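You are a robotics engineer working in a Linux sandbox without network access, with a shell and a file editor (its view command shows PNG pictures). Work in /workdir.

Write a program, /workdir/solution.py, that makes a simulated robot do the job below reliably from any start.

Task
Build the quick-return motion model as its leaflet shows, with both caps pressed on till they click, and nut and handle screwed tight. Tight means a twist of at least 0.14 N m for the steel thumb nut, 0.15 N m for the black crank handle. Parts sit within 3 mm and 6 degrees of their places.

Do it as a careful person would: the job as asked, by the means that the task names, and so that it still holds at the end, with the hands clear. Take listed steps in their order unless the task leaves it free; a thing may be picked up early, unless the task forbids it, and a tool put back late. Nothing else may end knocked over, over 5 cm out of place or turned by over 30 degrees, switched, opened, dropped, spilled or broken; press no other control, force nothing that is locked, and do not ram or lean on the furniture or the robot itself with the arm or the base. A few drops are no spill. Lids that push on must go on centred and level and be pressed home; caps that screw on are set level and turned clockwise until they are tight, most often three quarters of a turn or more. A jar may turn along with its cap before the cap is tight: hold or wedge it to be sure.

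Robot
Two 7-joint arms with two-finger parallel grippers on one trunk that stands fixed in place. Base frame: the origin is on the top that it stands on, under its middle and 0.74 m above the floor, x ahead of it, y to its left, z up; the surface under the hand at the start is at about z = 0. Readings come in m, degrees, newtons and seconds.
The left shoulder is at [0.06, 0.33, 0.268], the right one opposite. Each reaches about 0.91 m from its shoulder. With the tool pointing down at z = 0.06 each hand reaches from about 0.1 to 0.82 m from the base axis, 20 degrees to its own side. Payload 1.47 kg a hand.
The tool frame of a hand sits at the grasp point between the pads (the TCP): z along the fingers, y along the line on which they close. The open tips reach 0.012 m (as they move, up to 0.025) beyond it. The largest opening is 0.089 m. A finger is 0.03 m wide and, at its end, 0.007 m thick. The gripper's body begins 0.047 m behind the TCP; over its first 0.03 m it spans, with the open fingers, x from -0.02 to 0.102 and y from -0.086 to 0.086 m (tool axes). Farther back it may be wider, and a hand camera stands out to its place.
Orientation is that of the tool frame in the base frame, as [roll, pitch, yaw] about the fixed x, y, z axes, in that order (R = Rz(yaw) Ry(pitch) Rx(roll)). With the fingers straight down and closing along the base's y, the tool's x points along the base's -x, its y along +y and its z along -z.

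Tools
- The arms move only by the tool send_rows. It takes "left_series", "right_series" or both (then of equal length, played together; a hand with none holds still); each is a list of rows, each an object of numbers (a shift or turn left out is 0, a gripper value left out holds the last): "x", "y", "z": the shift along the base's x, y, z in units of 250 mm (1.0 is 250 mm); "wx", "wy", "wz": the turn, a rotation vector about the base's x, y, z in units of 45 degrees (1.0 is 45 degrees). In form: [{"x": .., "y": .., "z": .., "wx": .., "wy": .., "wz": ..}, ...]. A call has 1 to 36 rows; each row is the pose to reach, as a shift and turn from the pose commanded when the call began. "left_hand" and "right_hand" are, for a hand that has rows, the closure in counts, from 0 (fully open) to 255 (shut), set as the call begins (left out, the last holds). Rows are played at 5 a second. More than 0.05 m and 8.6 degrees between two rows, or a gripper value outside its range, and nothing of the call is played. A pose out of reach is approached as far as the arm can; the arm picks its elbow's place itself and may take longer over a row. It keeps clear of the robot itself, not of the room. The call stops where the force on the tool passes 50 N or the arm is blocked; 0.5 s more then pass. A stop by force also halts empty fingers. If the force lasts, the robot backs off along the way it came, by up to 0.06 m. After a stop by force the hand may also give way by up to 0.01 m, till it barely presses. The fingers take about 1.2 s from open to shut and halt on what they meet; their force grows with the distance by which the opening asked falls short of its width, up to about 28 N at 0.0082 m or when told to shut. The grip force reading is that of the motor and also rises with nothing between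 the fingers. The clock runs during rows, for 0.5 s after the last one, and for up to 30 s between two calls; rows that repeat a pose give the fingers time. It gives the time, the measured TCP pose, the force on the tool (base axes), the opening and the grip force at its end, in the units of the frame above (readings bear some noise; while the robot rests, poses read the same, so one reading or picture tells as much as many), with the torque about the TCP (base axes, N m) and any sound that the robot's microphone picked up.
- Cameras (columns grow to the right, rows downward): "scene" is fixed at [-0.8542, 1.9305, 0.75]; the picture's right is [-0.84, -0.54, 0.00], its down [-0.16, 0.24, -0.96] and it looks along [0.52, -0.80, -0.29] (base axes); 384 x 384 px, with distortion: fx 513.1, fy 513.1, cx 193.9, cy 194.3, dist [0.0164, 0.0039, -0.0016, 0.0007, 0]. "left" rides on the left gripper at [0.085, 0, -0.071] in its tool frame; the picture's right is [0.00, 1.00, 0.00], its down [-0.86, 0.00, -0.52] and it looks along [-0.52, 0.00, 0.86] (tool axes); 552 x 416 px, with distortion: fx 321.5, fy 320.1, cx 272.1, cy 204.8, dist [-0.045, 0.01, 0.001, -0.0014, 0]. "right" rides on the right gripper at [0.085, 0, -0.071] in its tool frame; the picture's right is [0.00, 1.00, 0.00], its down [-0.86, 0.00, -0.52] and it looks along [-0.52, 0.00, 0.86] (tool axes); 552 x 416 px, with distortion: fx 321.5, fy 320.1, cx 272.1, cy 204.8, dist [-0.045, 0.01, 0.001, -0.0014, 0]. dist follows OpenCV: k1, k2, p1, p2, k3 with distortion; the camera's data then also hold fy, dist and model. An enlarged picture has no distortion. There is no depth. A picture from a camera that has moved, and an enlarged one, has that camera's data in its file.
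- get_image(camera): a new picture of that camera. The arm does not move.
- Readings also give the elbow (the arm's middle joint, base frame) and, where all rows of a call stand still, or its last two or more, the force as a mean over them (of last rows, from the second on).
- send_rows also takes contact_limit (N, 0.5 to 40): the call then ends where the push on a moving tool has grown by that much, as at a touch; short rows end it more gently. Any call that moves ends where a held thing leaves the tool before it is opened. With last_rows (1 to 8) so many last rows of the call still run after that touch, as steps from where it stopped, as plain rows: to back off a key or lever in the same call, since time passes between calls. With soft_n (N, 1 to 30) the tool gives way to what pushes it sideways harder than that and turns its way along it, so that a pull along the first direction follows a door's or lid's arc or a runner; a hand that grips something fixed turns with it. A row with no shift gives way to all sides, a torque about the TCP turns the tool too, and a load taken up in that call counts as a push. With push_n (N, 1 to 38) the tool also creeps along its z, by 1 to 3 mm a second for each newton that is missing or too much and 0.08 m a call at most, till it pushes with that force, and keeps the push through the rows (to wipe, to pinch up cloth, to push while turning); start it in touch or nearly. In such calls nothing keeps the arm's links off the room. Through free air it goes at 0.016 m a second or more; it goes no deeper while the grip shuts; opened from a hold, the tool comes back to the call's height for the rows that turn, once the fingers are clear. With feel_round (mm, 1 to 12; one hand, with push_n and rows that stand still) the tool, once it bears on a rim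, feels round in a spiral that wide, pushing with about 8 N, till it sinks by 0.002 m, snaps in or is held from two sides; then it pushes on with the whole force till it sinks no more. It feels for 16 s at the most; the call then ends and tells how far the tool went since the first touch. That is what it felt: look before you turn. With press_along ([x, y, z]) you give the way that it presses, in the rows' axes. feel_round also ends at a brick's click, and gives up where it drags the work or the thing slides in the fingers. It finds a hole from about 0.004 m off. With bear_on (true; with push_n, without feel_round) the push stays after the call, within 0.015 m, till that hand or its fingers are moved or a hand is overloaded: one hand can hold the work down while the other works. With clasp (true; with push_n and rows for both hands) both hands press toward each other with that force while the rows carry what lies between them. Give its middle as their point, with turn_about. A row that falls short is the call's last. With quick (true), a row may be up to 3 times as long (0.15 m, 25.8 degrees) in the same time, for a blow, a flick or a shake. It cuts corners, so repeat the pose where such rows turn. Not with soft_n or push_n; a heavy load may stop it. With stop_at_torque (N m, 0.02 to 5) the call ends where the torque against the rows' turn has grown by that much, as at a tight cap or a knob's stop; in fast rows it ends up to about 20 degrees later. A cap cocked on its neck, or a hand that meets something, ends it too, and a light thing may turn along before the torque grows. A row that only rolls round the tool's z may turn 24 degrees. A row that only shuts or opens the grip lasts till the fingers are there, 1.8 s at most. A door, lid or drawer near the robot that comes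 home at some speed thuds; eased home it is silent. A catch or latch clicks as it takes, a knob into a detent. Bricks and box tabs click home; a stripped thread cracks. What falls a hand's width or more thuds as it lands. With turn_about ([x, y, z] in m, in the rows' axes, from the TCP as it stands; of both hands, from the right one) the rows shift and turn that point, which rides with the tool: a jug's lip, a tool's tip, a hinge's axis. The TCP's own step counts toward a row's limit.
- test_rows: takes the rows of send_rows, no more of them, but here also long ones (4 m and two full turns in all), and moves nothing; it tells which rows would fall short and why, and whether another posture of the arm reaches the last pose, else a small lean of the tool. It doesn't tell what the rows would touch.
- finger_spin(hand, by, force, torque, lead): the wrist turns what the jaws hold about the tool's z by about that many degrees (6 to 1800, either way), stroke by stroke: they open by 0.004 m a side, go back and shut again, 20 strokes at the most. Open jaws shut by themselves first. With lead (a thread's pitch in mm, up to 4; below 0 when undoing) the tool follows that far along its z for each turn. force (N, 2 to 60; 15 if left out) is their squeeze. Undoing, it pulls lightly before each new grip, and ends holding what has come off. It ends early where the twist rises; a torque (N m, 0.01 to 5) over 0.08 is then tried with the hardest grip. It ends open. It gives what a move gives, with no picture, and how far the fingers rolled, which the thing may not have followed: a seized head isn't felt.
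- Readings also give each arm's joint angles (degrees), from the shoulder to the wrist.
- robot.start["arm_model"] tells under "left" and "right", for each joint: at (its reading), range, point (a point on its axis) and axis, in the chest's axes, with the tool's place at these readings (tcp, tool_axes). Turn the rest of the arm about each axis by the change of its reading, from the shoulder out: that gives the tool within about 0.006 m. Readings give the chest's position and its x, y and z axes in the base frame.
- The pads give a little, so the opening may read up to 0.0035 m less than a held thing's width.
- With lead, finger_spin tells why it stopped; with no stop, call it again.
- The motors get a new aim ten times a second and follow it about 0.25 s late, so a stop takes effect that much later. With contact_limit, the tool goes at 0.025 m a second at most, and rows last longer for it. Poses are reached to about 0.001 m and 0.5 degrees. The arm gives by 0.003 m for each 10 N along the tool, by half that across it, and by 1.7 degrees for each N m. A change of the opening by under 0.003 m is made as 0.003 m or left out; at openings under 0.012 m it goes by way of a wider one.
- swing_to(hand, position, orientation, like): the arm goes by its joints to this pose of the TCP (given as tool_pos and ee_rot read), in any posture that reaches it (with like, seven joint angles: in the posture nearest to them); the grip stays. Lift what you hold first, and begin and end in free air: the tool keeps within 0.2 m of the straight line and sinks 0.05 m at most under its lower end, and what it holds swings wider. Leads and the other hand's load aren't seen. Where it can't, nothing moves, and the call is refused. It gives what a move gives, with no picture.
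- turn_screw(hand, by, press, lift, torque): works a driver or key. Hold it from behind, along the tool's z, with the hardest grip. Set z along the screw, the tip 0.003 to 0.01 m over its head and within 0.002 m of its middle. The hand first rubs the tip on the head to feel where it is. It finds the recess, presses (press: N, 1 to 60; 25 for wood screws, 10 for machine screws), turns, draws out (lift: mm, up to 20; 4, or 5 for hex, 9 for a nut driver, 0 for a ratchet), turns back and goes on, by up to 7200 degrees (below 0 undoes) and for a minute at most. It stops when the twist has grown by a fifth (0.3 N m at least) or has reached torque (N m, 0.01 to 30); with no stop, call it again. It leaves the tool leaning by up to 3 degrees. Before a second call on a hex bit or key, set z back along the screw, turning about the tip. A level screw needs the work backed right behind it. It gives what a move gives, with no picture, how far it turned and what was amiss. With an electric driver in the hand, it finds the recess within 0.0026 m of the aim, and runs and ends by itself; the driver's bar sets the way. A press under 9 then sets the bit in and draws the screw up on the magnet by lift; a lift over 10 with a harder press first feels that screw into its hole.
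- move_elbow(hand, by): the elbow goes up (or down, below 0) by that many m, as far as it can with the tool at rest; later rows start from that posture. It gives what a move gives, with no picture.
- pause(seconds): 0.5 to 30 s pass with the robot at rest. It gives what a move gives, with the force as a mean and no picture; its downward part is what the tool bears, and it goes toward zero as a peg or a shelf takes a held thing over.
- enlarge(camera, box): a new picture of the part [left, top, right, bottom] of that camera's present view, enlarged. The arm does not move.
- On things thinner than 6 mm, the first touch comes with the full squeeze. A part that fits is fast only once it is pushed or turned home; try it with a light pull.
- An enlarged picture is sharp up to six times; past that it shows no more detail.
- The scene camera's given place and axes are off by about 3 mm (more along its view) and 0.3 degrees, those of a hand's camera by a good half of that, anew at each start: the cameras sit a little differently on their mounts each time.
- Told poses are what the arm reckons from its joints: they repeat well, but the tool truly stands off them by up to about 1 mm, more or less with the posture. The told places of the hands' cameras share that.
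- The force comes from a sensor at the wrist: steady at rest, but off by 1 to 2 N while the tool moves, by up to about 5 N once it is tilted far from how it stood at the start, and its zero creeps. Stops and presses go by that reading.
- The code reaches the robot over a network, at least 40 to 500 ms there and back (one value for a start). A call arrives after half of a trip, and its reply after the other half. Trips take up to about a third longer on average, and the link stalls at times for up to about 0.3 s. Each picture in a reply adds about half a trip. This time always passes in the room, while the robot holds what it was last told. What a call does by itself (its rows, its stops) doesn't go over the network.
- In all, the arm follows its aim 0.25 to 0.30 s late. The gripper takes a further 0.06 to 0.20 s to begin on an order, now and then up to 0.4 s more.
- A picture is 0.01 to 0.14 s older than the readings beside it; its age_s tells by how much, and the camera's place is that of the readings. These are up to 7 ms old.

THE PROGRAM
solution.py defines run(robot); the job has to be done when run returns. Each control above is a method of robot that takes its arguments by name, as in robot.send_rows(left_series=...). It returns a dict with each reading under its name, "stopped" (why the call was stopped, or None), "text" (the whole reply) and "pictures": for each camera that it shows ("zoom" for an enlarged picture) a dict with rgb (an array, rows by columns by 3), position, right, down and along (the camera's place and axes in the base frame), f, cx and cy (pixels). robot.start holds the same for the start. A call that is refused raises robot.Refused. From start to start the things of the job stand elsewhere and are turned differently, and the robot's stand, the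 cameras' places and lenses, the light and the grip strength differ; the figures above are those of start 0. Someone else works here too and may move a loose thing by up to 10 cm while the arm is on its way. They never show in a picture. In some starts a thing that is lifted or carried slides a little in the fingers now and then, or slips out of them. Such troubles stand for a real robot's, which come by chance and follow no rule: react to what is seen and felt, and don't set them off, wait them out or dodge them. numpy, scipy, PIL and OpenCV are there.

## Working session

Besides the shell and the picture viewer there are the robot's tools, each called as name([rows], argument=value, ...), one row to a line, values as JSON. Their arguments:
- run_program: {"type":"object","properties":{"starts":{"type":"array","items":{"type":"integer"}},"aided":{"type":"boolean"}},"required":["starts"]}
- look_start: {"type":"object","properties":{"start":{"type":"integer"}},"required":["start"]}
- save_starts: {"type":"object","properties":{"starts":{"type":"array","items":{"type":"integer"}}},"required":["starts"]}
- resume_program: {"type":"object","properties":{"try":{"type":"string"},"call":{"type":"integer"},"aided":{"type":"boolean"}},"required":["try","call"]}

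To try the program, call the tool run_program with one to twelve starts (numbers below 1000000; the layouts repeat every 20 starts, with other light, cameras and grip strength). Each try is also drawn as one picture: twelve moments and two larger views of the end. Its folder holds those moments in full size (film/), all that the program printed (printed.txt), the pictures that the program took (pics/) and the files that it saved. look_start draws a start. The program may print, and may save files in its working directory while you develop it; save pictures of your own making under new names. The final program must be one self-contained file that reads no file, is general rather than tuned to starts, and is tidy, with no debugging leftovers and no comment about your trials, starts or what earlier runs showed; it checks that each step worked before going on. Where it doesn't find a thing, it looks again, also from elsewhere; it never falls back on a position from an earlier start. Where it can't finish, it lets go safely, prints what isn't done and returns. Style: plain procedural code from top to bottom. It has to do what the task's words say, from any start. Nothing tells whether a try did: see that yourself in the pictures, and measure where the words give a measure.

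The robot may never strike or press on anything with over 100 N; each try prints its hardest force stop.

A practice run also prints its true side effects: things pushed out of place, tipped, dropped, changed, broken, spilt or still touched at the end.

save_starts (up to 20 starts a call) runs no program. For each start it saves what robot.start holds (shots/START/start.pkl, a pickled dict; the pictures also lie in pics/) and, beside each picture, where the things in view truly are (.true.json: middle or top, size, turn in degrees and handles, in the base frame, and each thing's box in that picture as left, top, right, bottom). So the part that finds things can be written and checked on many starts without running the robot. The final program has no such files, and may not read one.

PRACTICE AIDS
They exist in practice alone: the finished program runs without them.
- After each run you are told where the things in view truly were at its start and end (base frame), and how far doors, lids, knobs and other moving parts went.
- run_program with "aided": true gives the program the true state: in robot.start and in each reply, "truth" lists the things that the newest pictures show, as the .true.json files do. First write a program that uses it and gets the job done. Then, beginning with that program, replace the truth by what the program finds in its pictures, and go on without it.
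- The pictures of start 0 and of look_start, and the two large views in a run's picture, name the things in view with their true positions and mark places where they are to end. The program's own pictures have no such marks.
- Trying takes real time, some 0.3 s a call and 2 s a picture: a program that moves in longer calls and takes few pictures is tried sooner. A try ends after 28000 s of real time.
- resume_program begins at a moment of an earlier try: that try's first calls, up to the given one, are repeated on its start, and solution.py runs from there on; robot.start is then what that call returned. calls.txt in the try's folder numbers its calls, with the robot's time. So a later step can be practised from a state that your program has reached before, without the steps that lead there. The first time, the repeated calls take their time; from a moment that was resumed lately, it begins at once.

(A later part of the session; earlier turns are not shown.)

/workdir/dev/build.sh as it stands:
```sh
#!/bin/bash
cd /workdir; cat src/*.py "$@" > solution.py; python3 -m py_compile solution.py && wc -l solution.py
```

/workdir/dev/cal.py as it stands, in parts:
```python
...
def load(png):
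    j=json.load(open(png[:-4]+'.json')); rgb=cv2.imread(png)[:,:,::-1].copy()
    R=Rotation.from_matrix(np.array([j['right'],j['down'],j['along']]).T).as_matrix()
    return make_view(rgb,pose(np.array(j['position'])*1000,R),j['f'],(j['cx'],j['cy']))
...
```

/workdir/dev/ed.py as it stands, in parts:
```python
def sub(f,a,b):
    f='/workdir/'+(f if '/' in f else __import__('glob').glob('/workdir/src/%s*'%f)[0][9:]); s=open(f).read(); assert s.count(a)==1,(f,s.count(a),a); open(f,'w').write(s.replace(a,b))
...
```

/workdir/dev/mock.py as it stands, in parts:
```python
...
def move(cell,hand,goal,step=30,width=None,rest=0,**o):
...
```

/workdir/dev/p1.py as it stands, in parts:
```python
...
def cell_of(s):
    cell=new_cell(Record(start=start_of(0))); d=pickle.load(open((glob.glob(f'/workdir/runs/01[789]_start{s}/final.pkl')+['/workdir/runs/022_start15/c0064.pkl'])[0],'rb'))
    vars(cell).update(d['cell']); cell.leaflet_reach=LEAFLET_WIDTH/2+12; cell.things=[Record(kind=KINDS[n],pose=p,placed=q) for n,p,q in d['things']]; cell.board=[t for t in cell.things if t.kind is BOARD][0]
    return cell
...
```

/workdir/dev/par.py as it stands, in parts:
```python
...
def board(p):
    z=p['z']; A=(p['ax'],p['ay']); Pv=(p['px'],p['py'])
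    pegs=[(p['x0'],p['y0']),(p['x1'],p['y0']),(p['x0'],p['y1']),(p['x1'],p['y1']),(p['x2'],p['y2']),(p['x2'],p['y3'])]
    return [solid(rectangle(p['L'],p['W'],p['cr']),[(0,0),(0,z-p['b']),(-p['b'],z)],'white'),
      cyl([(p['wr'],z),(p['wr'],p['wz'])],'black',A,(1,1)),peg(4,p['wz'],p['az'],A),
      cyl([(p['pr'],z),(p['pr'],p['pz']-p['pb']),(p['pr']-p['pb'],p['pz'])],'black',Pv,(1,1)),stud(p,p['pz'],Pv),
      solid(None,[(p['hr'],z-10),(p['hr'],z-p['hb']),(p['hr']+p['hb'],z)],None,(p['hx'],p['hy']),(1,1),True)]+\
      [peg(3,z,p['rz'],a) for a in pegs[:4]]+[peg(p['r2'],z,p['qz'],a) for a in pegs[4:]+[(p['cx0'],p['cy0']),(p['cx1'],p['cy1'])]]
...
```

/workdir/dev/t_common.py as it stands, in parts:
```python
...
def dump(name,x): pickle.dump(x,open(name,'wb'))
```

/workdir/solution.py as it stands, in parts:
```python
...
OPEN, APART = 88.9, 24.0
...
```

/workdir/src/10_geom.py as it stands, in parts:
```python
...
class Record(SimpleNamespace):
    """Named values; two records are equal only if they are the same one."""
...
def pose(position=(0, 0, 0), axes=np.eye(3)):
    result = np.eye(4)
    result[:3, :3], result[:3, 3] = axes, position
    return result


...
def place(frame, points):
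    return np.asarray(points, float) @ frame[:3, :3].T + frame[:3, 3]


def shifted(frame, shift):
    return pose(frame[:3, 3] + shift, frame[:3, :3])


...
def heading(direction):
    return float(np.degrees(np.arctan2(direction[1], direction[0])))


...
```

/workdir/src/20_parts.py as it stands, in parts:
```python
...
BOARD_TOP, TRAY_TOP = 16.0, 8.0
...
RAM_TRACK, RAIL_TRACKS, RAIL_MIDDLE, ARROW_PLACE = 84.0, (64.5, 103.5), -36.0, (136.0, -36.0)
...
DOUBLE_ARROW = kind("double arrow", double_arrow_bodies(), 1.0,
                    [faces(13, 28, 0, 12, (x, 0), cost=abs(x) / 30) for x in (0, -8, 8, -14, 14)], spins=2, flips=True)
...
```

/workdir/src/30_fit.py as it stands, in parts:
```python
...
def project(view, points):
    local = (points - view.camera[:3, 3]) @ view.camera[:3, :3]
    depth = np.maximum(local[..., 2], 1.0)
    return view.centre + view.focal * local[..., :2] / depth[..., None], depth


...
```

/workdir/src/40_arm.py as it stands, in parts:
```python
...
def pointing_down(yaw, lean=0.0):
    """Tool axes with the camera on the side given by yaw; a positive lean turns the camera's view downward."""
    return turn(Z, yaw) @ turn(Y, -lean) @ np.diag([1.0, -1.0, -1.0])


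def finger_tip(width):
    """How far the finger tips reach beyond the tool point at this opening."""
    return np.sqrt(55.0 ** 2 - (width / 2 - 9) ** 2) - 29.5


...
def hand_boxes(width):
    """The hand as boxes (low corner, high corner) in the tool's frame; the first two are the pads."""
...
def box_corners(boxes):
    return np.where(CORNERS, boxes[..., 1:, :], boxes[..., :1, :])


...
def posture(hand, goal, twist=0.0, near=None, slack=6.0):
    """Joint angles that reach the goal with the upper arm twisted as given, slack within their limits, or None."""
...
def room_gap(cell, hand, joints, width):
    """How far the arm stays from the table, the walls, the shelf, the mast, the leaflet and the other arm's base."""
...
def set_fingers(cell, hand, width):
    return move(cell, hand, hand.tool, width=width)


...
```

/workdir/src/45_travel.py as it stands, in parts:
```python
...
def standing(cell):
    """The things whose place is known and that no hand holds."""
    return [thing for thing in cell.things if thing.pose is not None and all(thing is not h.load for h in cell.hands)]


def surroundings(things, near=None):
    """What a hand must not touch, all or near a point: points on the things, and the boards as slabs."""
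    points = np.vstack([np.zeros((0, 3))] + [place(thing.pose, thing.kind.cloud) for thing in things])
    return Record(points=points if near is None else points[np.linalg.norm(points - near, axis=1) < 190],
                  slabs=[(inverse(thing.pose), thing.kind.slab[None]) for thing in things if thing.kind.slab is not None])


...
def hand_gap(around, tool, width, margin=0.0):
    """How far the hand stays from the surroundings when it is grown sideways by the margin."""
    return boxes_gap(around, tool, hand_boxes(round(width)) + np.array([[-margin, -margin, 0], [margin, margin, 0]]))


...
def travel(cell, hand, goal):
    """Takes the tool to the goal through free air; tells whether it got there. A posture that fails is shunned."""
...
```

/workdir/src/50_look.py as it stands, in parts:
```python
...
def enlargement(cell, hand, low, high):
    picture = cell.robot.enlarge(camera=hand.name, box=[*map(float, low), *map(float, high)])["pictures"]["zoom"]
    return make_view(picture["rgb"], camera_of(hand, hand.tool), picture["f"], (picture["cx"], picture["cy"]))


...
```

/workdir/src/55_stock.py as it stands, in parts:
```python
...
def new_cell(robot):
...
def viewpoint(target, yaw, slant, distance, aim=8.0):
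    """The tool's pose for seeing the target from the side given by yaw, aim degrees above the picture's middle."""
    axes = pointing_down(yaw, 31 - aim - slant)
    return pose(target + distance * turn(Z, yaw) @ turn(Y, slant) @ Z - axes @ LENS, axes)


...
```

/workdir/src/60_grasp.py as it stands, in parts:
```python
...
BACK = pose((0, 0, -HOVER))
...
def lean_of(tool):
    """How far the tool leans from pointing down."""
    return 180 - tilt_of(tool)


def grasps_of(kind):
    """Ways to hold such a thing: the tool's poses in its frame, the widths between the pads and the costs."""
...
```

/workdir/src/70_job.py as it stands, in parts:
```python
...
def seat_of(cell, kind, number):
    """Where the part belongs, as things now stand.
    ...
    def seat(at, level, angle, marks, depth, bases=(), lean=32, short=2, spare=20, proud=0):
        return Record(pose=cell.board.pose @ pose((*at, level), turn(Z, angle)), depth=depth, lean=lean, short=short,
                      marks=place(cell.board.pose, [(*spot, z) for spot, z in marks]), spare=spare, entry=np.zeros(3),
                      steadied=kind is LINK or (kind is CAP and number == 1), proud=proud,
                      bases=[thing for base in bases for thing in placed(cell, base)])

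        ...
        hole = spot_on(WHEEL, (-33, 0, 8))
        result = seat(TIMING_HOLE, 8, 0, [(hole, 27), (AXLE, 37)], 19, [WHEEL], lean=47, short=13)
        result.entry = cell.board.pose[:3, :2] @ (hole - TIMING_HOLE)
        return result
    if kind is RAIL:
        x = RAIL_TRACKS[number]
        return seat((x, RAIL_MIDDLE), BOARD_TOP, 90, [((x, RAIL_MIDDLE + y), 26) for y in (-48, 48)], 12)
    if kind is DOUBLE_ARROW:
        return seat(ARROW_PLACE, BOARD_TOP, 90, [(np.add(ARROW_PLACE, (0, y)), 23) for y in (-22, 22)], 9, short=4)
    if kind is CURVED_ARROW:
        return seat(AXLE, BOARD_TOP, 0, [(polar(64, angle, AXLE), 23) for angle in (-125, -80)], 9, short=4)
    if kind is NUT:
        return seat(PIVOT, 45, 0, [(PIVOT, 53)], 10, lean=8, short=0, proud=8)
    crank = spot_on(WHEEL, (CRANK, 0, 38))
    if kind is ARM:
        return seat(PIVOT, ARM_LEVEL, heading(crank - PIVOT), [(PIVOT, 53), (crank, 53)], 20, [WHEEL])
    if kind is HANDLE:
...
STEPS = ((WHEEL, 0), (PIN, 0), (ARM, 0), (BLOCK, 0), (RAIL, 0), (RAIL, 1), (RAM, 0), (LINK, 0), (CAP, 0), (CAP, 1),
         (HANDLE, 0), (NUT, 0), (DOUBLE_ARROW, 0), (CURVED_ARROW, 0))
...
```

```bash
cd /workdir; cat dev/p1.py; cat src/50_look.py src/55_stock.py
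```

```text
exec(open('/workdir/dev/lib.py').read())
KINDS={k.name:k for k in list(NAMES.values())+[REST,HOLDER]}
def cell_of(s):
    cell=new_cell(Record(start=start_of(0))); d=pickle.load(open((glob.glob(f'/workdir/runs/01[789]_start{s}/final.pkl')+['/workdir/runs/022_start15/c0064.pkl'])[0],'rb'))
    vars(cell).update(d['cell']); cell.leaflet_reach=LEAFLET_WIDTH/2+12; cell.things=[Record(kind=KINDS[n],pose=p,placed=q) for n,p,q in d['things']]; cell.board=[t for t in cell.things if t.kind is BOARD][0]
    return cell
if __name__=='__main__':
  for s in map(int,sys.argv[1:]):
    cell=cell_of(s); out=[]
    for k,n in STEPS:
        th=[t for t in cell.things if t.kind is k and not t.placed][0]; seat=seat_of(cell,k,n); t=time.time(); p=plan_pick(cell,th,seat)
        if p is None: out.append('%s NONE(%.0f) %.0fs'%(k.name[-5:],tilt_of(th.pose),time.time()-t))
        else:
            w=seating(p.hand,k,inverse(p.frame),p.width,seat,surroundings([o for o in cell.things if o is not th],seat.pose[:3,3]),reach_checker(cell))
            out.append('%s %s%.1f+%d p%.0f %s %.0fs'%(k.name[-5:],p.hand.name[0],p.cost,p.opening-p.width,lean_of(p.frame),'LAY(%.0f)'%tilt_of(th.pose) if w is None else 's%d'%w.short,time.time()-t))
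        th.pose=seat.pose; th.placed=True
    print(s,' | '.join(out))


# ---------------------------------------------------------------- taking pictures

PICTURE = np.array([552.0, 416.0])
FINGER_FRAME = pose(axes=np.c_[X, -Z, Y])


def camera_of(hand, tool):
    """The pose of the hand's camera when the tool has the given pose."""
    return tool @ hand.mount


@functools.cache
def finger_model(width):
    """The ends of the fingers, with their outline only, in the frame FINGER_FRAME of the tool."""
    bodies, tip = [], finger_tip(width)
    for side in (1, -1):
        for breadth, short, radius, inner, outer in ((29.4, 1.45, 2.8, 0, 1.93), (32, 0.3, 4, 1.93, 6.83)):
            low, high = sorted(side * (width / 2 + depth) for depth in (inner, outer))
            bodies.append(solid(rectangle(breadth, 40, radius), [(0, low), (0, high)], "black", (0, 20 + short - tip)))
    model = shape(bodies, 1.0)
    model.length[model.edge[:, 1] > 24 - tip] = 0
    model.crease[:] = False
    return model


def blank_out(view, points, grow):
    """Marks the outline of a convex thing as not showing the scene."""
    pixels, depth = project(view, points)
    if (depth > 20).sum() > 2:
        hull = cv2.convexHull(np.clip(pixels[depth > 20], -2e4, 2e4).astype(np.int32))
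        cv2.fillConvexPoly(view.free, hull, 0)
        cv2.polylines(view.free, [hull], True, 0, int(2 * grow * view.focal / np.median(depth[depth > 20])) + 1)


def blank_out_robot(cell, hand, view):
    """Marks what the arms, the hands and the mast hide."""
    ring = np.c_[arc((0, 0), 1, 0, 330, 12), np.zeros(12)]
    for box in hand_boxes(round(hand.width))[:8]:
        blank_out(view, place(hand.tool, box_corners(box)), 1.0)
    if hand.load is not None:
        for body in hand.load.kind.model.bodies:
            rings = [np.c_[body.at + body.corners + grow * body.mitre, np.full(len(body.corners), z)]
                     for grow, z in body.profile]
            blank_out(view, place(hand.tool @ hand.in_hand, np.vstack(rings)), 1.5)
    for arm in cell.hands:
        foot = arm.points[0] * (1, 1, 0)
        blank_out(view, np.vstack([foot + 64 * ring] + [foot + 55 * ring + z * Z for z in range(10, 280, 30)]), 1)
    other = other_hand(cell, hand)
    for box in hand_boxes(round(other.width)):
        blank_out(view, place(other.tool, box_corners(box)), 4)
    blank_out(view, box_corners(np.array([(-110, -52, 0), (70, 52, 130)], float)), 1)


def enlargement(cell, hand, low, high):
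    picture = cell.robot.enlarge(camera=hand.name, box=[*map(float, low), *map(float, high)])["pictures"]["zoom"]
    return make_view(picture["rgb"], camera_of(hand, hand.tool), picture["f"], (picture["cx"], picture["cy"]))


def whole_view(hand, tool):
    return make_view(np.zeros((416, 552), np.uint8), camera_of(hand, tool), hand.focal, hand.centre)


def joined(tiles):
    """Enlargements of one camera's view as one picture, with their exposures matched."""
    first, extent = tiles[0], np.round(tiles[0].centre - tiles[-1].centre).astype(int) + tiles[0].rgb.shape[1::-1]
    total, weight = np.zeros((*extent[::-1], 3), np.float32), np.zeros(extent[::-1], np.float32)
    for tile in tiles:
        ratio = first.focal / tile.focal
        shift = np.c_[ratio * np.eye(2), first.centre - ratio * tile.centre]
        fade = cv2.distanceTransform(np.pad(np.ones(tile.rgb.shape[:2], np.uint8), 1), cv2.DIST_L1, 3)[1:-1, 1:-1]
        rgb = cv2.warpAffine(tile.rgb.astype(np.float32), shift, extent.tolist(), flags=cv2.INTER_CUBIC,
                             borderMode=cv2.BORDER_REPLICATE)
        fade = cv2.warpAffine(np.minimum(fade, 20), shift, extent.tolist())
        both = (fade > 2) & (weight > 2)
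        if both.any():
            rgb *= np.median(total[both][:, 1] / weight[both] / (rgb[both][:, 1] + 0.5))
        total += rgb * fade[..., None]
        weight += fade
    rgb = total / np.maximum(weight, 1e-3)[..., None]
    return make_view(rgb * 128 / np.median(rgb[..., 1]), first.camera, first.focal, first.centre, np.uint8(weight > 0))


def photograph(cell, hand, points, margin, detail):
    """A picture of the points and a margin round them, with at least so many pixels to the millimetre."""
    pixels, depth = project(whole_view(hand, hand.tool), points)
    rim = margin * hand.focal / depth[:, None]
    low, high = np.clip((pixels - rim).min(0), 0, PICTURE - 20), np.clip((pixels + rim).max(0), 20, PICTURE)
    share = np.clip(min(((high - low) / PICTURE).max(), hand.focal / depth.mean() / detail), 1 / 6, 1)
    size, lap = PICTURE * share, 24 * share
    counts = np.maximum(np.ceil((high - low - lap) / (size - lap) - 0.12), 1).astype(int)
    span = np.minimum(counts * (size - lap) + lap, PICTURE)
    low = np.clip((low + high - span) / 2, 0, PICTURE - span)
    spots = [np.linspace(first, first + extent, count) for first, extent, count in zip(low, span - size, counts)]
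    view = joined([enlargement(cell, hand, corner, corner + size) for corner in np.array(list(itertools.product(*spots)))])
    view.rgb, view.distance = np.float16(view.rgb / hand.tint), depth.mean()
    view.free = cv2.erode(view.free, np.ones((7, 7)), borderValue=0)
    return view


def look(cell, hand, points, margin, detail):
    """A picture of points on the table."""
    view = photograph(cell, hand, points, margin, detail)
    blank_out_robot(cell, hand, view)
    return view


def calibrate(hand, view):
    """Learns from a picture of the table and the open fingers how the camera sits and what tint it has."""
    fingers, nominal = finger_model(OPEN), hand.mount
    own = make_view(view.rgb, nominal, view.focal, view.centre, view.free)
    seen = refine(fingers, FINGER_FRAME, [own], (6, 4, 2, 1), prior=belief(FINGER_FRAME, (5, 5, 5), (0.1, 0.1, 0.1)))
    seen = refine(fingers, seen, [own], (0.5, 0.3, 0.2), prior=belief(FINGER_FRAME, (3, 3, 3), (0.5, 0.5, 0.5)))
    hand.mount = FINGER_FRAME @ inverse(seen) @ nominal
    colours = view.rgb[:len(view.rgb) * 3 // 5:8, ::8].reshape(-1, 3).astype(float) + 5
    warmth = colours[:, 0] / colours[:, 2]
    grey = colours[(warmth > np.percentile(warmth, 55)) & (warmth < np.percentile(warmth, 90))]
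    hand.tint = np.median(grey / grey[:, 1:2], axis=0) / (1.02, 1.0, 0.97)
    view.rgb, view.camera, hand.calibrated = np.float16(view.rgb / hand.tint), camera_of(hand, hand.tool), True




# ---------------------------------------------------------------- knowing where things are

PARTS = (WHEEL, ARM, RAM, DOUBLE_ARROW, CURVED_ARROW, PIN, BLOCK, RAIL, RAIL, LINK, HANDLE, CAP, CAP, NUT)
SURE = 0.33


def new_cell(robot):
    cell = Record(robot=robot, hands=[new_hand(name, robot.start) for name in ("left", "right")], wall=-450.0,
                  leaflet=pose((515, 0, 0)), leaflet_reach=700.0, middle=0.0, heard="",
                  board=Record(kind=BOARD, pose=None, placed=False),
                  things=[Record(kind=kind, pose=None, placed=False) for kind in PARTS])
    cell.things.append(cell.board)
    take_readings(cell, robot.start)
    centres, radii, _ = arm_balls(cell.hands[1], cell.hands[1].joints)
    cell.wall = min(cell.wall, (centres[:, 1] - radii).min() - 12)
    return cell


def middle_of(thing):
    return place(thing.pose, thing.kind.model.centre)


def holder_of(cell, thing):
    return next((hand for hand in cell.hands if hand.load is thing), None)


def viewpoint(target, yaw, slant, distance, aim=8.0):
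    """The tool's pose for seeing the target from the side given by yaw, aim degrees above the picture's middle."""
    axes = pointing_down(yaw, 31 - aim - slant)
    return pose(target + distance * turn(Z, yaw) @ turn(Y, slant) @ Z - axes @ LENS, axes)


def overview(cell, hand, x, y, yaw=0.0):
    """A list with a picture of the table round a point, or an empty one if the hand can't get there."""
    if not travel(cell, hand, viewpoint(np.array([x, y, 0]), yaw, 0, 420, 0)):
        return []
    view = photograph(cell, hand, place(pose((x, y, 0), turn(Z, yaw)), [(-230, -200, 0), (210, 200, 0)]), 0, 2.2)
    if not hand.calibrated:
        calibrate(hand, view)
    blank_out_robot(cell, hand, view)
    return [view]


def overviews(cell, spots):
    views = []
    for x, y, yaw in spots:
        for hand in sorted(cell.hands, key=lambda hand: -y * hand.outward):
            picture = overview(cell, hand, x, y, yaw)
            views += picture
            if picture:
                break
    return views


def on_table(cell, points):
    """Which points lie where a loose part can be: not under the leaflet, the walls or the robot's feet."""
    local = place(inverse(cell.leaflet), points)
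    feet = np.min([np.linalg.norm((points - hand.points[0])[:, :2], axis=1) for hand in cell.hands], axis=0)
    return (((local[:, 0] < -7) | (np.abs(local[:, 1]) > cell.leaflet_reach)) & (points[:, 0] > -100) & (feet > 62)
            & (points[:, 0] < 725) & (points[:, 1] > cell.wall) & (points[:, 1] < cell.middle + 750))


def move_board(cell, frame):
    """Takes a new pose for the motion board; what has been put on it goes along."""
    for thing in cell.things:
        if thing.placed:
            thing.pose = frame @ inverse(cell.board.pose) @ thing.pose
    cell.board.pose = frame


def find_board(cell, views):
    found = candidates([], BOARD, views, lambda points: (points[:, 0] > 120) & (points[:, 0] < 560), 3)
    if found and found[0].fit.score > 0.25:
        move_board(cell, found[0].pose)
    return bool(found) and found[0].fit.score > 0.25


def take_stock(cell):
    """Looks over the table and finds the boards, the leaflet and, roughly, the parts."""
    views = []
    for x, yaw, offsets in ((380, 0, (-330, 330, -110, 110)), (320, 25, (-220, 220, 0))):
        views += overviews(cell, [(x, y, yaw) for y in offsets])
        if find_board(cell, views):
            break
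    else:
        return False
    cell.middle = cell.board.pose[1, 3]
    cell.wall = cell.middle - 630
    views += overviews(cell, [(380, y, 0) for y in cell.middle + np.array([-400, 400]) if abs(y) > 430]
                       + [(290, cell.middle + y, 0) for y in (-430, 430, -190, 190)])
    explain(views, cell.board)
    for side in (-1, 1):
        found = candidates([], TRAY, views, lambda points: (points[:, 0] > 200) & (points[:, 0] < 500)
                           & ((points[:, 1] - cell.middle) * side > 170), 4)
        if found and found[0].fit.score > 0.25:
            for thing in [found[0]] + fittings_of(found[0], views):
                cell.things.append(thing)
                explain(views, thing)
    cell.leaflet, cell.leaflet_reach = find_leaflet(views, cell.middle), LEAFLET_WIDTH / 2 + 12

    def region(points):
        return (on_table(cell, points) & (points[:, 0] > 120) & (points[:, 0] < 590)
                & (np.abs(points[:, 1] - cell.middle) < 600) & ~over_model(standing(cell), points))

    for least in (0.45, 0.38):
        for kind, parts in itertools.groupby([thing for thing in cell.things if thing.pose is None], lambda thing: thing.kind):
            for thing, lead in zip(parts, leads(cell, kind, views, region)):
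                if min(lead.fit.score, support(kind.model, lead.pose, views).score) > least:
                    thing.pose = lead.pose
                    explain(views, thing)
    for thing in cell.things:
        if thing.pose is None and not follow_leads(cell, thing, views, region):
            locate(cell, thing)
    return True


def leads(cell, kind, views, region):
    """The likeliest poses of such a thing, each at another place."""
    found = []
    for lead in candidates(standing(cell), kind, views, region, 8):
        if lead.fit.score > 0.12 and all(np.linalg.norm(middle_of(lead) - middle_of(other)) > 12 for other in found):
            found.append(lead)
    return found


def in_sight(thing, views):
    points = place(thing.pose, thing.kind.cloud[::20])
    return [view for view in views if sample(view.free, project(view, points)[0]).mean() > 0.1]


def account_for_others(cell, sought, views):
    """Fits the other known things to the views, and takes those that are borne out off the search."""
    for thing in standing(cell):
        near = in_sight(thing, views) if thing is not sought else []
        if near and not thing.kind.fixed and not thing.placed:
            frame = refine(thing.kind.model, thing.pose, near, (3, 1.5, 0.7), prior=belief(thing.pose, (3, 3, 2), (3, 3, 5)))
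            if support(thing.kind.model, frame, near).score < SURE:
                continue
            thing.pose = frame
        if near and (not thing.placed or thing.kind.model.colour == sought.kind.model.colour):
            explain(near, thing)


def share_in_view(hand, tool, points):
    """The share of the points that the camera sees past the fingers and the held part."""
    points = place(inverse(tool), points)
    pixels = project(whole_view(hand, np.eye(4)), points)[0]
    rays = (points + np.linspace(0, 0.7, 20)[:, None, None] * (hand.mount[:3, 3] - points)).reshape(-1, 3)
    gaps = box_gaps(hand_boxes(round(hand.width))[:8], rays)
    if hand.load is not None:
        gaps = np.minimum(gaps, box_gaps(hand.load.kind.model.bounds[None], place(inverse(hand.in_hand), rays)))
    return ((gaps.reshape(20, -1).min(0) > 2) & (pixels > 8).all(1) & (pixels < PICTURE - 8).all(1)).mean()


def two_views(cell, options, points, margin, detail):
    """Pictures of the points from two sides, taken from the best of the options: rows of (merit, hand, tool pose)."""
    centre, views = points.mean(0), []
    around = surroundings(standing(cell), centre)
    while options and len(views) < 2:
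        _, hand, stop = options.pop(int(np.argmax([option[0] for option in options])))
        if is_free(around, hand, shifted(stop, -6 * Z), 4) and travel(cell, hand, stop):
            views.append(look(cell, hand, points, margin, detail))
            spreads = [angle_between(camera_of(other, tool)[:3, 3] - centre, views[-1].camera[:3, 3] - centre)
                       for _, other, tool in options]
            options = [(merit + min(spread, 30) / 40 - 0.3 * (other is not hand), other, tool)
                       for spread, (merit, other, tool) in zip(spreads, options) if spread > 12]
    return views


def close_views(cell, points, margin, detail):
    """Pictures of the points from above and from a slant."""
    centre, options = (points.min(0) + points.max(0)) / 2, []
    for hand, yaw, slant, distance in itertools.product(cell.hands, range(-150, 151, 30), (2, 18, 34), (210, 280)):
        away = centre - hand.points[0]
        if np.linalg.norm(away) < 850:
            for aim in (8, 24):
                stop = viewpoint(centre, heading(away) + yaw, slant, distance, aim)
                options.append((2 * share_in_view(hand, stop, points[::1 + len(points) // 16]) - (hand.load is not None)
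                                - abs(yaw) / 400 - slant / 200 - distance / 300 - aim / 100 - np.linalg.norm(away) / 1000,
                                hand, stop))
    return two_views(cell, options, points, margin, detail)


def inspect(cell, thing):
    """Looks closely at the place where the part is thought to be; tells whether it is there."""
    kind, centre = thing.kind, middle_of(thing)
    views = close_views(cell, place(thing.pose, kind.cloud[::10]), 32, 3.5)
    if not views:
        return False
    account_for_others(cell, thing, views)
    found = candidates(standing(cell), kind, views, lambda points: np.linalg.norm((points - centre)[:, :2], axis=1) < 30, 6)
    best = max(found + [fitted(standing(cell), kind, thing.pose, views[0], views, 20)], key=lambda lead: lead.fit.score)
    if best.fit.score > SURE:
        thing.pose = best_twin(kind, best.pose, views)
    return best.fit.score > SURE


def follow_leads(cell, thing, views, region):
    """Inspects the places where the views suggest that the part is; tells whether it was at one of them."""
    for lead in leads(cell, thing.kind, views, region)[:4]:
        thing.pose = lead.pose
        if inspect(cell, thing):
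            explain(views, thing)
            return True
    thing.pose = None
    return False


def locate(cell, thing):
    """Measures where a loose part is; looks ever more widely if it isn't where it was last seen."""
    last = thing.pose
    if last is not None and inspect(cell, thing):
        return True
    x, y = (380, cell.middle) if last is None else place(last, thing.kind.model.centre)[:2]
    for spots in ([(np.clip(x + 30, 270, 480), y, 0)],
                  [(380, cell.middle + y, 0) for y in (-400, -140, 140, 400)],
                  [(x, cell.middle + y, yaw) for x, yaw in ((290, 30), (500, -30)) for y in (-420, -210, 0, 250, 520)]):
        views, thing.pose = overviews(cell, spots), None
        account_for_others(cell, thing, views)
        if follow_leads(cell, thing, views, functools.partial(on_table, cell)):
            return True
    return False
```

```bash
cd /workdir; ls runs/026_start8 runs/026_start8/film runs/026_start8/pics | head -70; cat runs/026_start8/log.txt | head -40; cat dev/t_mast.py
```

```text
runs/026_start8:
calls.txt
film
film.png
pics
printed.txt
solution.py
vs.pkl

runs/026_start8/film:
00_0s.png
01_5s.png
02_5s.png
03_11s.png
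04_11s.png
05_16s.png
06_16s.png
07_22s.png
08_22s.png
09_32s.png
10_32s.png
11_34s.png

runs/026_start8/pics:
000_left.json
000_left.png
000_right.json
000_right.png
000_scene.json
000_scene.png
003_zoom.json
003_zoom.png
005_zoom.json
005_zoom.png
010_zoom.json
010_zoom.png
012_zoom.json
012_zoom.png

import pickle
def run(robot):
    cell=new_cell(robot); cell.leaflet=pose((533,-35,0)); cell.leaflet_reach=222; cell.wall=-660; L,R=cell.hands; vs=[]
    for hand,yaw,slant,dist in ((R,0,25,330),(R,-40,50,300),(L,40,50,300),(L,0,62,300)):
        g=viewpoint(np.array([30,0,70.]),yaw,slant,dist,10); ok=travel(cell,hand,g); print(hand.name,yaw,ok)
        if ok: vs.append(enlargement(cell,hand,(90,20),(460,300)))
    pickle.dump([vars(v) for v in vs],open('vs.pkl','wb'))
    for yaw in (90,-90):
      for hand in (R,):
        if not travel(cell,hand,pose((230,-4,140),pointing_down(yaw))): print('no',yaw); continue
        set_fingers(cell,hand,19)
        for z in (45,90):
            ps=[pose((230,-4,z),pointing_down(yaw))]+[pose((x,-4,z),pointing_down(yaw)) for x in range(190,79,-5)]
            r=robot.test_rows(right_series=rows_along(ps,hand.tool)); print(yaw,z,r['text'][:500])cat: runs/026_start8/log.txt: No such file or directory
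```

```bash
cd /workdir; dev/build.sh; cat > dev/p4.py <<'E'
__name__='x'; exec(open('/workdir/dev/p1.py').read())
for s in range(20):
    cell=cell_of(s); seat=seat_of(cell,DOUBLE_ARROW,0)
    print(s,'board',cell.board.pose[:2,3].round(),round(heading(cell.board.pose[:3,0])),'arrow',seat.pose[:2,3].round(),round(heading(seat.pose[:3,0])))
E
python3 dev/p4.py
```

```text
2224 solution.py
0 board [297.  51.] -91 arrow [260. -84.] -1
1 board [282.  53.] -87 arrow [253. -84.] 3
2 board [264. -14.] -178 arrow [127.  16.] -88
3 board [292.  62.] 171 arrow [164. 120.] -99
4 board [323. -37.] -88 arrow [ 292. -174.] 2
5 board [271. -43.] -89 arrow [ 238. -180.] 1
6 board [ 326. -194.] -94 arrow [ 281. -327.] -4
7 board [323. -40.] -173 arrow [183. -22.] -83
8 board [255. -35.] -178 arrow [118.  -5.] -88
9 board [ 312. -190.] -90 arrow [ 276. -326.] 0
10 board [ 246. -110.] 0 arrow [ 382. -146.] 90
11 board [303. -84.] -92 arrow [ 261. -219.] -2
12 board [322. 157.] -90 arrow [287.  21.] 0
13 board [317. -43.] -87 arrow [ 288. -181.] 3
14 board [312. -40.] -90 arrow [ 276. -176.] 0
15 board [ 279. -100.] -90 arrow [ 242. -236.] 0
16 board [286. -88.] -85 arrow [ 262. -226.] 5
17 board [ 293. -137.] -91 arrow [ 254. -272.] -1
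18 board [325. -67.] 3 arrow [463. -95.] 93
19 board [ 288. -147.] -92 arrow [ 248. -281.] -2
```

```bash
cd /workdir; cat dev/ed.py; python3 - <<'E'
exec(open('/workdir/dev/ed.py').read())
sub('70','''[(np.add(ARROW_PLACE, (0, y)), 23) for y in (-22, 22)], 9, short=4)''','''[(np.add(ARROW_PLACE, (0, y)), 23) for y in (-22, 22)], 9, lean=47, short=4)''') if False else None
E
grep -n "DOUBLE_ARROW:" -A1 src/*.py; grep -n "def lift_off" -A6 src/*.py
```

```text
def sub(f,a,b):
    f='/workdir/'+(f if '/' in f else __import__('glob').glob('/workdir/src/%s*'%f)[0][9:]); s=open(f).read(); assert s.count(a)==1,(f,s.count(a),a); open(f,'w').write(s.replace(a,b))
def redef(f,name,new):
    import re
    f='/workdir/'+(f if '/' in f else __import__('glob').glob('/workdir/src/%s*'%f)[0][9:]); s=open(f).read()
    m=re.search(r'^def %s\(.*?(?=\n\n\n\S|\n*\Z)'%name,s,re.S|re.M); assert m,name
    open(f,'w').write(s[:m.start()]+new.strip('\n')+s[m.end():])
src/70_job.py:34:    if kind is DOUBLE_ARROW:
src/70_job.py-35-        return seat(ARROW_PLACE, BOARD_TOP, 90, [(np.add(ARROW_PLACE, (0, y)), 23) for y in (-22, 22)], 9, short=4)
src/65_handle.py:42:def lift_off(cell, hand):
src/65_handle.py-43-    """Raises the empty hand clear of what it has touched, and opens it."""
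src/65_handle.py-44-    hand.bearing = False
src/65_handle.py-45-    move(cell, hand, shifted(hand.tool, 25 * Z), 5)
src/65_handle.py-46-    move(cell, hand, shifted(hand.tool, 45 * Z), 15, width=OPEN, rest=2)
src/65_handle.py-47-
src/65_handle.py-48-
```

```bash
cd /workdir; python3 - <<'E'
exec(open('/workdir/dev/ed.py').read())
sub('70','''        return seat(ARROW_PLACE, BOARD_TOP, 90, [(np.add(ARROW_PLACE, (0, y)), 23) for y in (-22, 22)], 9, short=4)''','''        pegs = [(np.add(ARROW_PLACE, (0, y)), 23) for y in (-22, 22)]
        return seat(ARROW_PLACE, BOARD_TOP, 90, pegs, 9, lean=47, short=4)''')
sub('65','''    move(cell, hand, shifted(hand.tool, 45 * Z), 15, width=OPEN, rest=2)''','''    move(cell, hand, hand.tool @ BACK, 15, width=OPEN, rest=2)''')
E
dev/build.sh; (PM=1 timeout 500 python3 dev/mock.py 2 > /tmp/m2.txt 2>&1 &  PM=1 timeout 500 python3 dev/mock.py 8 > /tmp/m8.txt 2>&1; wait); tail -n 5 /tmp/m2.txt /tmp/m8.txt | cut -c1-1200
```

```text
2225 solution.py
==> /tmp/m2.txt <==
left [126.52  16.43  43.14] 92.34984323505428 0.15880969592799943 [[None, -5, None, -5, None], [None, 6, None, -4, 7]] 0 1.4454252501467941
left [126.52  16.45  43.14] -87.65015676494573 0.15880969592799943 [[-5, -5, -5, -5, -5], [6, 6, 6, -4, 7]] 0 1.445425250146645
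left [126.52  16.43  43.14] 92.34984323505428 0.15880969592799943 [[None, -5, None, -5, None], [None, 6, None, -4, 7]] 0 1.44542525014678
left [126.52  16.45  43.14] -87.65015676494573 0.15880969592799943 [[-5, -5, -5, -5, -5], [6, 6, 6, -4, 7]] 0 1.4454252501466307
2 87s 194 | whe l0.7 | pin | arm l1.2 | blo l4.3+11p15 | rai r0.8 | rai r1.1 | ram r0.7 | lin r1.2p15 | cap l0.7 | cap l3.9p90 lay 25 r0.6 | han l0.4 | nut r0.9 | arr r1.7 lay 0 l1.0 l0.7 FAIL(0 at [340. 326.  14.]) 77s | arr r1.9

==> /tmp/m8.txt <==
right [117.55  -4.51  42.46] -87.8559527127273 0.06186719244470851 [[-7, -7, None, -7, None], [6, 6, None, -10, 6]] 0 1.4454252697353063
right [117.56  -4.52  42.46] 92.1440472872727 0.06186719244470851 [[-7, -7, -7, -7, -7], [6, 6, 6, -10, 6]] 0 1.4454252697352423
right [117.55  -4.51  42.46] -87.8559527127273 0.06186719244470851 [[-7, -7, None, -7, None], [6, 6, None, -10, 6]] 0 1.4454252697353098
right [117.56  -4.52  42.46] 92.1440472872727 0.06186719244470851 [[-7, -7, -7, -7, -7], [6, 6, 6, -10, 6]] 0 1.4454252697352388
8 95s 202 | whe l1.2 | pin l0.7 | arm l1.0 | blo l4.6+11 | rai r0.9 | rai l2.9p15 [gap -1 98] | ram r0.7 | lin r1.7p15 | cap l0.6 | cap r5.7p180 [gap -7 121] lay 115 l4.0p90 25 r1.4 12s | han l0.4 | nut l0.7 | arr r0.8 lay 0 r0.7 FAIL(0 at [ 310. -325.   14.]) 72s | arr r1.8
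```

```bash
cd /workdir; cat > dev/p5.py <<'E'
__name__='x'; exec(open('/workdir/dev/p1.py').read())
cell=cell_of(int(sys.argv[1])); kind=DOUBLE_ARROW
for k,n in STEPS:
    if k is kind: break
    th=[t for t in cell.things if t.kind is k and not t.placed][0]; th.pose=seat_of(cell,k,n).pose; th.placed=True
seat=seat_of(cell,kind,0); around=surroundings(standing(cell),seat.pose[:3,3])
frames,widths,costs=grasps_of(kind); seen=set()
for f,w in zip(frames,widths):
    t=seat.pose@f
    if 10<lean_of(t)<47:
        tip=place(f,(0,0,finger_tip(w)))
        g=[round(hand_gap(around,shifted(t,r*Z),w+6,0.3),1) for r in (0,4)]
        if g[1]<0.7 or abs(tip[0])<15: continue
        key=(round(lean_of(t)),round(heading(t[:3,0])),round(heading(t[:3,2])),np.sign(tip[0]))
        if key in seen: continue
        seen.add(key)
        print(key,tip.round(),g,[[[None if q is None else round(room_gap(cell,h,q,w+6)) for q in [posture(h,t@pose((0,0,-b)),tw) for tw in (0,35,-35,70,-70)]] for b in (0,45)] for h in cell.hands])
E
python3 dev/p5.py 8 | sed 's/None/-/g; s/np.float64//g'
```

```text
(15, -88, -88, (-1.0)) [-17.   0.   5.] [(0.5), (3.2)] [[[-8, -8, -8, -8, -8], [7, 7, 7, 7, 7]], [[-, -, -8, -8, -39], [-, -, -, -, -15]]]
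(30, -88, 92, (-1.0)) [-17.   0.   8.] [(0.4), (3.6)] [[[-7, -7, -19, -7, -80], [5, 5, -17, 5, -70]], [[-7, -7, -, -7, -7], [5, 5, -, 5, 5]]]
(15, -88, 92, (-1.0)) [-17.   0.   7.] [(2.7), (4.8)] [[[-7, -7, -7, -7, -8], [6, 6, 6, 6, 6]], [[-7, -7, -7, -7, -7], [6, 6, -, 6, 6]]]
(15, 92, 92, (-1.0)) [-17.   0.   7.] [(2.7), (4.8)] [[[-, -, -, -, -8], [-, -, -, -, -]], [[-7, -7, -7, -7, -7], [6, 6, 6, 6, 6]]]
(30, 92, 92, (-1.0)) [-17.   0.   8.] [(0.4), (3.6)] [[[-, -, -19, -7, -80], [-, -, -17, 5, -70]], [[-7, -7, -7, -7, -7], [5, 5, -, 5, 5]]]
(45, 92, 92, (-1.0)) [-15.   0.  11.] [(-0.5), (2.3)] [[[-, -, -52, -4, -95], [-, -, -51, 13, -103]], [[-4, -4, -, -4, -], [13, -, -, -, -]]]
(15, 92, -88, (-1.0)) [-17.   0.   5.] [(0.5), (3.2)] [[[-8, -8, -, -8, -8], [7, 7, 7, 7, 7]], [[-8, -8, -8, -8, -40], [7, 7, 3, 7, -15]]]
(15, -88, -88, (1.0)) [17.  0.  7.] [(2.7), (4.7)] [[[-7, -7, -7, -7, -7], [6, 6, 6, 6, 6]], [[-, -, -, -, -7], [-, -, -, 4, -]]]
(30, -88, -88, (1.0)) [17.  0.  8.] [(0.4), (3.6)] [[[-8, -8, -8, -8, -8], [-2, -2, -, -2, -2]], [[-, -, -19, -8, -68], [-, -, -20, -2, -72]]]
(45, -88, -88, (1.0)) [15.  0. 11.] [(0.1), (3.5)] [[[-, -7, -, -7, -], [-, 3, -, -, -]], [[-, -, -54, -7, -103], [-, -, -57, 3, -91]]]
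(15, -88, 92, (1.0)) [17.  0.  5.] [(0.5), (3.2)] [[[-6, -6, -6, -6, -47], [11, 15, 2, 15, -23]], [[-6, -6, -, -6, -6], [15, 15, -, 15, 15]]]
(15, 92, 92, (1.0)) [17. -0.  5.] [(0.5), (3.2)] [[[-, -, -6, -6, -47], [-, -, -, -, -23]], [[-6, -6, -6, -6, -6], [15, 15, 15, 15, 15]]]
(45, 92, -88, (1.0)) [15. -0. 11.] [(0.1), (3.5)] [[[-, -7, -, -7, -], [-, 3, -, -, -]], [[-7, -7, -55, -7, -104], [-4, 3, -57, 3, -92]]]
(30, 92, -88, (1.0)) [17. -0.  8.] [(0.4), (3.6)] [[[-, -8, -, -8, -8], [-2, -2, -, -2, -2]], [[-8, -8, -19, -8, -69], [-2, -2, -20, -2, -72]]]
(15, 92, -88, (1.0)) [17. -0.  7.] [(2.7), (4.7)] [[[-7, -7, -, -7, -7], [6, 6, -, 6, 6]], [[-7, -7, -7, -7, -7], [6, 6, 6, 4, 6]]]
```

```bash
cd /workdir; cat > dev/t_hand.py <<'E'

import pickle
def run(robot):
    cell=new_cell(robot); cell.leaflet=pose((533,-35,0)); cell.leaflet_reach=222; cell.wall=-660; L,R=cell.hands; vs=[]
    print(travel(cell,R,pose((330,-130,250),pointing_down(-90))))
    c=place(R.tool,(0,0,-60))
    for slant,dist in ((80,330),(70,330),(60,330)):
        if travel(cell,L,viewpoint(c,90,slant,dist,10)): break
    print(slant)
    for w in (0,19,45,OPEN):
        set_fingers(cell,R,w); v=enlargement(cell,L,(130,40),(420,258)); vs.append((vars(v),R.tool,R.width))
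    pickle.dump(vs,open('vs.pkl','wb'))
E
dev/build.sh dev/t_hand.py
```

```text
2237 solution.py
```

run_program(starts=[8], aided=true)

```text
start 8: the program ran to its end; ended at 21 s after 10 calls; force stops 0; side effects: none; picture: runs/027_start8/film.png
truly, at the start (base frame, m): motion board middle [0.254, -0.035, 0.028], turned -178.0 degrees; blue crank wheel middle [0.291, 0.273, 0.027], turned 97.0 degrees; orange timing pin middle [0.278, 0.196, 0.026], turned 25.0 degrees; yellow slotted arm middle [0.356, 0.363, 0.03], turned 0.0 degrees; brass slide block middle [0.459, 0.415, 0.009], turned -155.0 degrees; guide rail middle [0.268, -0.254, 0.015], turned -91.0 degrees; guide rail middle [0.187, -0.341, 0.015], turned -33.0 degrees; green ram middle [0.472, -0.475, 0.03], turned 32.0 degrees; black link middle [0.251, -0.432, 0.021], turned -1.0 degrees; curved red arrow middle [0.438, -0.272, 0.014], turned -133.0 degrees; double red arrow middle [0.362, -0.399, 0.014], turned -91.0 degrees; white push cap middle [0.505, 0.334, 0.015], turned -172.0 degrees; white push cap middle [0.167, 0.206, 0.007], turned -71.0 degrees; steel thumb nut middle [0.236, 0.162, 0.015], turned -43.0 degrees; black crank handle middle [0.453, 0.278, 0.019], turned -33.0 degrees; parts board middle [0.356, 0.275, 0.014], turned -90.0 degrees
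truly, at the end (base frame, m): motion board middle [0.254, -0.035, 0.028], turned -178.0 degrees; blue crank wheel middle [0.291, 0.273, 0.027], turned 97.0 degrees; orange timing pin middle [0.278, 0.196, 0.026], turned 25.0 degrees; yellow slotted arm middle [0.356, 0.363, 0.03], turned 0.0 degrees; brass slide block middle [0.459, 0.415, 0.009], turned -155.0 degrees; guide rail middle [0.268, -0.254, 0.015], turned -91.0 degrees; guide rail middle [0.187, -0.341, 0.015], turned -33.0 degrees; green ram middle [0.472, -0.475, 0.03], turned 32.0 degrees; black link middle [0.251, -0.432, 0.021], turned -1.0 degrees; curved red arrow middle [0.438, -0.272, 0.014], turned -133.0 degrees; double red arrow middle [0.362, -0.399, 0.014], turned -91.0 degrees; white push cap middle [0.505, 0.334, 0.015], turned -172.0 degrees; white push cap middle [0.167, 0.206, 0.007], turned -71.0 degrees; steel thumb nut middle [0.236, 0.162, 0.015], turned -43.0 degrees; black crank handle middle [0.453, 0.278, 0.019], turned -33.0 degrees; parts board middle [0.338, -0.355, 0.009], turned -91.0 degrees
True
80
```

```bash
cd /workdir; cat > dev/h1.py <<'E'
exec(open('/workdir/dev/lib.py').read())
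ims=[]
for v,tool,w in pickle.load(open('/workdir/runs/027_start8/vs.pkl','rb')):
    v=Record(**v); im=np.clip(v.rgb[:,:,::-1].astype(np.float32)*1.6,0,255).astype(np.uint8).copy()
    for b in hand_boxes(round(w))[:10]:
        r=np.array([(0,b[0,1],b[0,2]),(0,b[1,1],b[0,2]),(0,b[1,1],b[1,2]),(0,b[0,1],b[1,2])])
        cv2.polylines(im,[project(v,place(tool,r))[0].astype(np.int32)],True,(0,0,255),1)
    for y in range(-90,91,10):
        for z in range(-170,31,10):
            p=project(v,place(tool,[(0,y,z)]))[0][0]; cv2.circle(im,tuple(int(a) for a in p),1+(y%50==0 and z%50==0),(0,255,0),-1)
    ims.append(im); print(w,im.shape)
cv2.imwrite('/workdir/v/a.png',np.vstack([np.hstack(ims[:2]),np.hstack(ims[2:])]))
E
python3 dev/h1.py
```

```text
0.0 (417, 552, 3)
18.700000000000003 (417, 552, 3)
44.6 (417, 552, 3)
88.6 (417, 552, 3)
```

View /workdir/v/a.png

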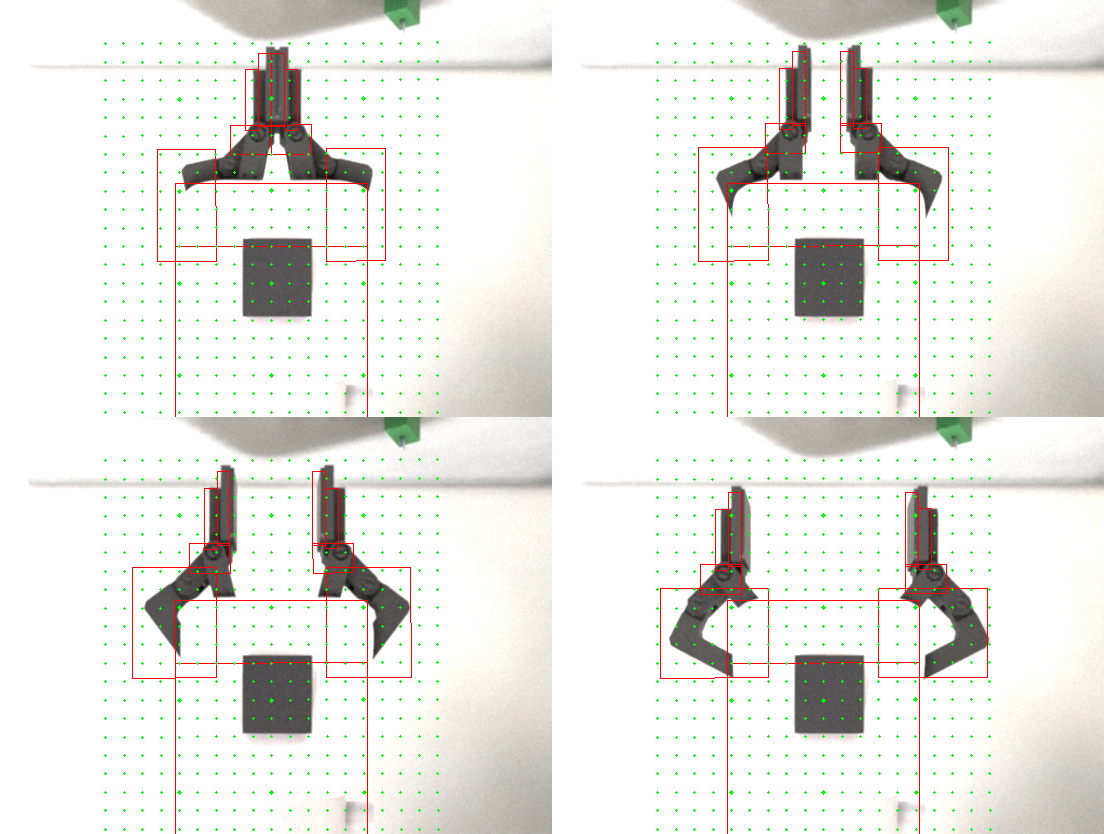

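```bash
cd /workdir; cat > dev/h2.py <<'E'
exec(open('/workdir/dev/lib.py').read())
ims=[]
for v in pickle.load(open('/workdir/runs/026_start8/vs.pkl','rb')):
    v=Record(**v); im=np.clip(v.rgb[:,:,::-1].astype(np.float32)*1.2,0,255).astype(np.uint8).copy()
    for b in np.array([[(-110, -50, 0), (52, 50, 88)],[(-110, -28, 88), (72, 28, 108)]],float):
        c=box_corners(b); p=project(v,c)[0]
        for i in range(8):
            for k in (1,2,4):
                if not i&k: cv2.line(im,tuple(p[i].astype(int).tolist()),tuple(p[i|k].astype(int).tolist()),(0,0,255),1)
    ims.append(cv2.resize(im,(552,416)))
cv2.imwrite('/workdir/v/a.png',np.vstack([np.hstack(ims[:2]),np.hstack(ims[2:])]))
E
python3 dev/h2.py
```

```text
(no output)
```

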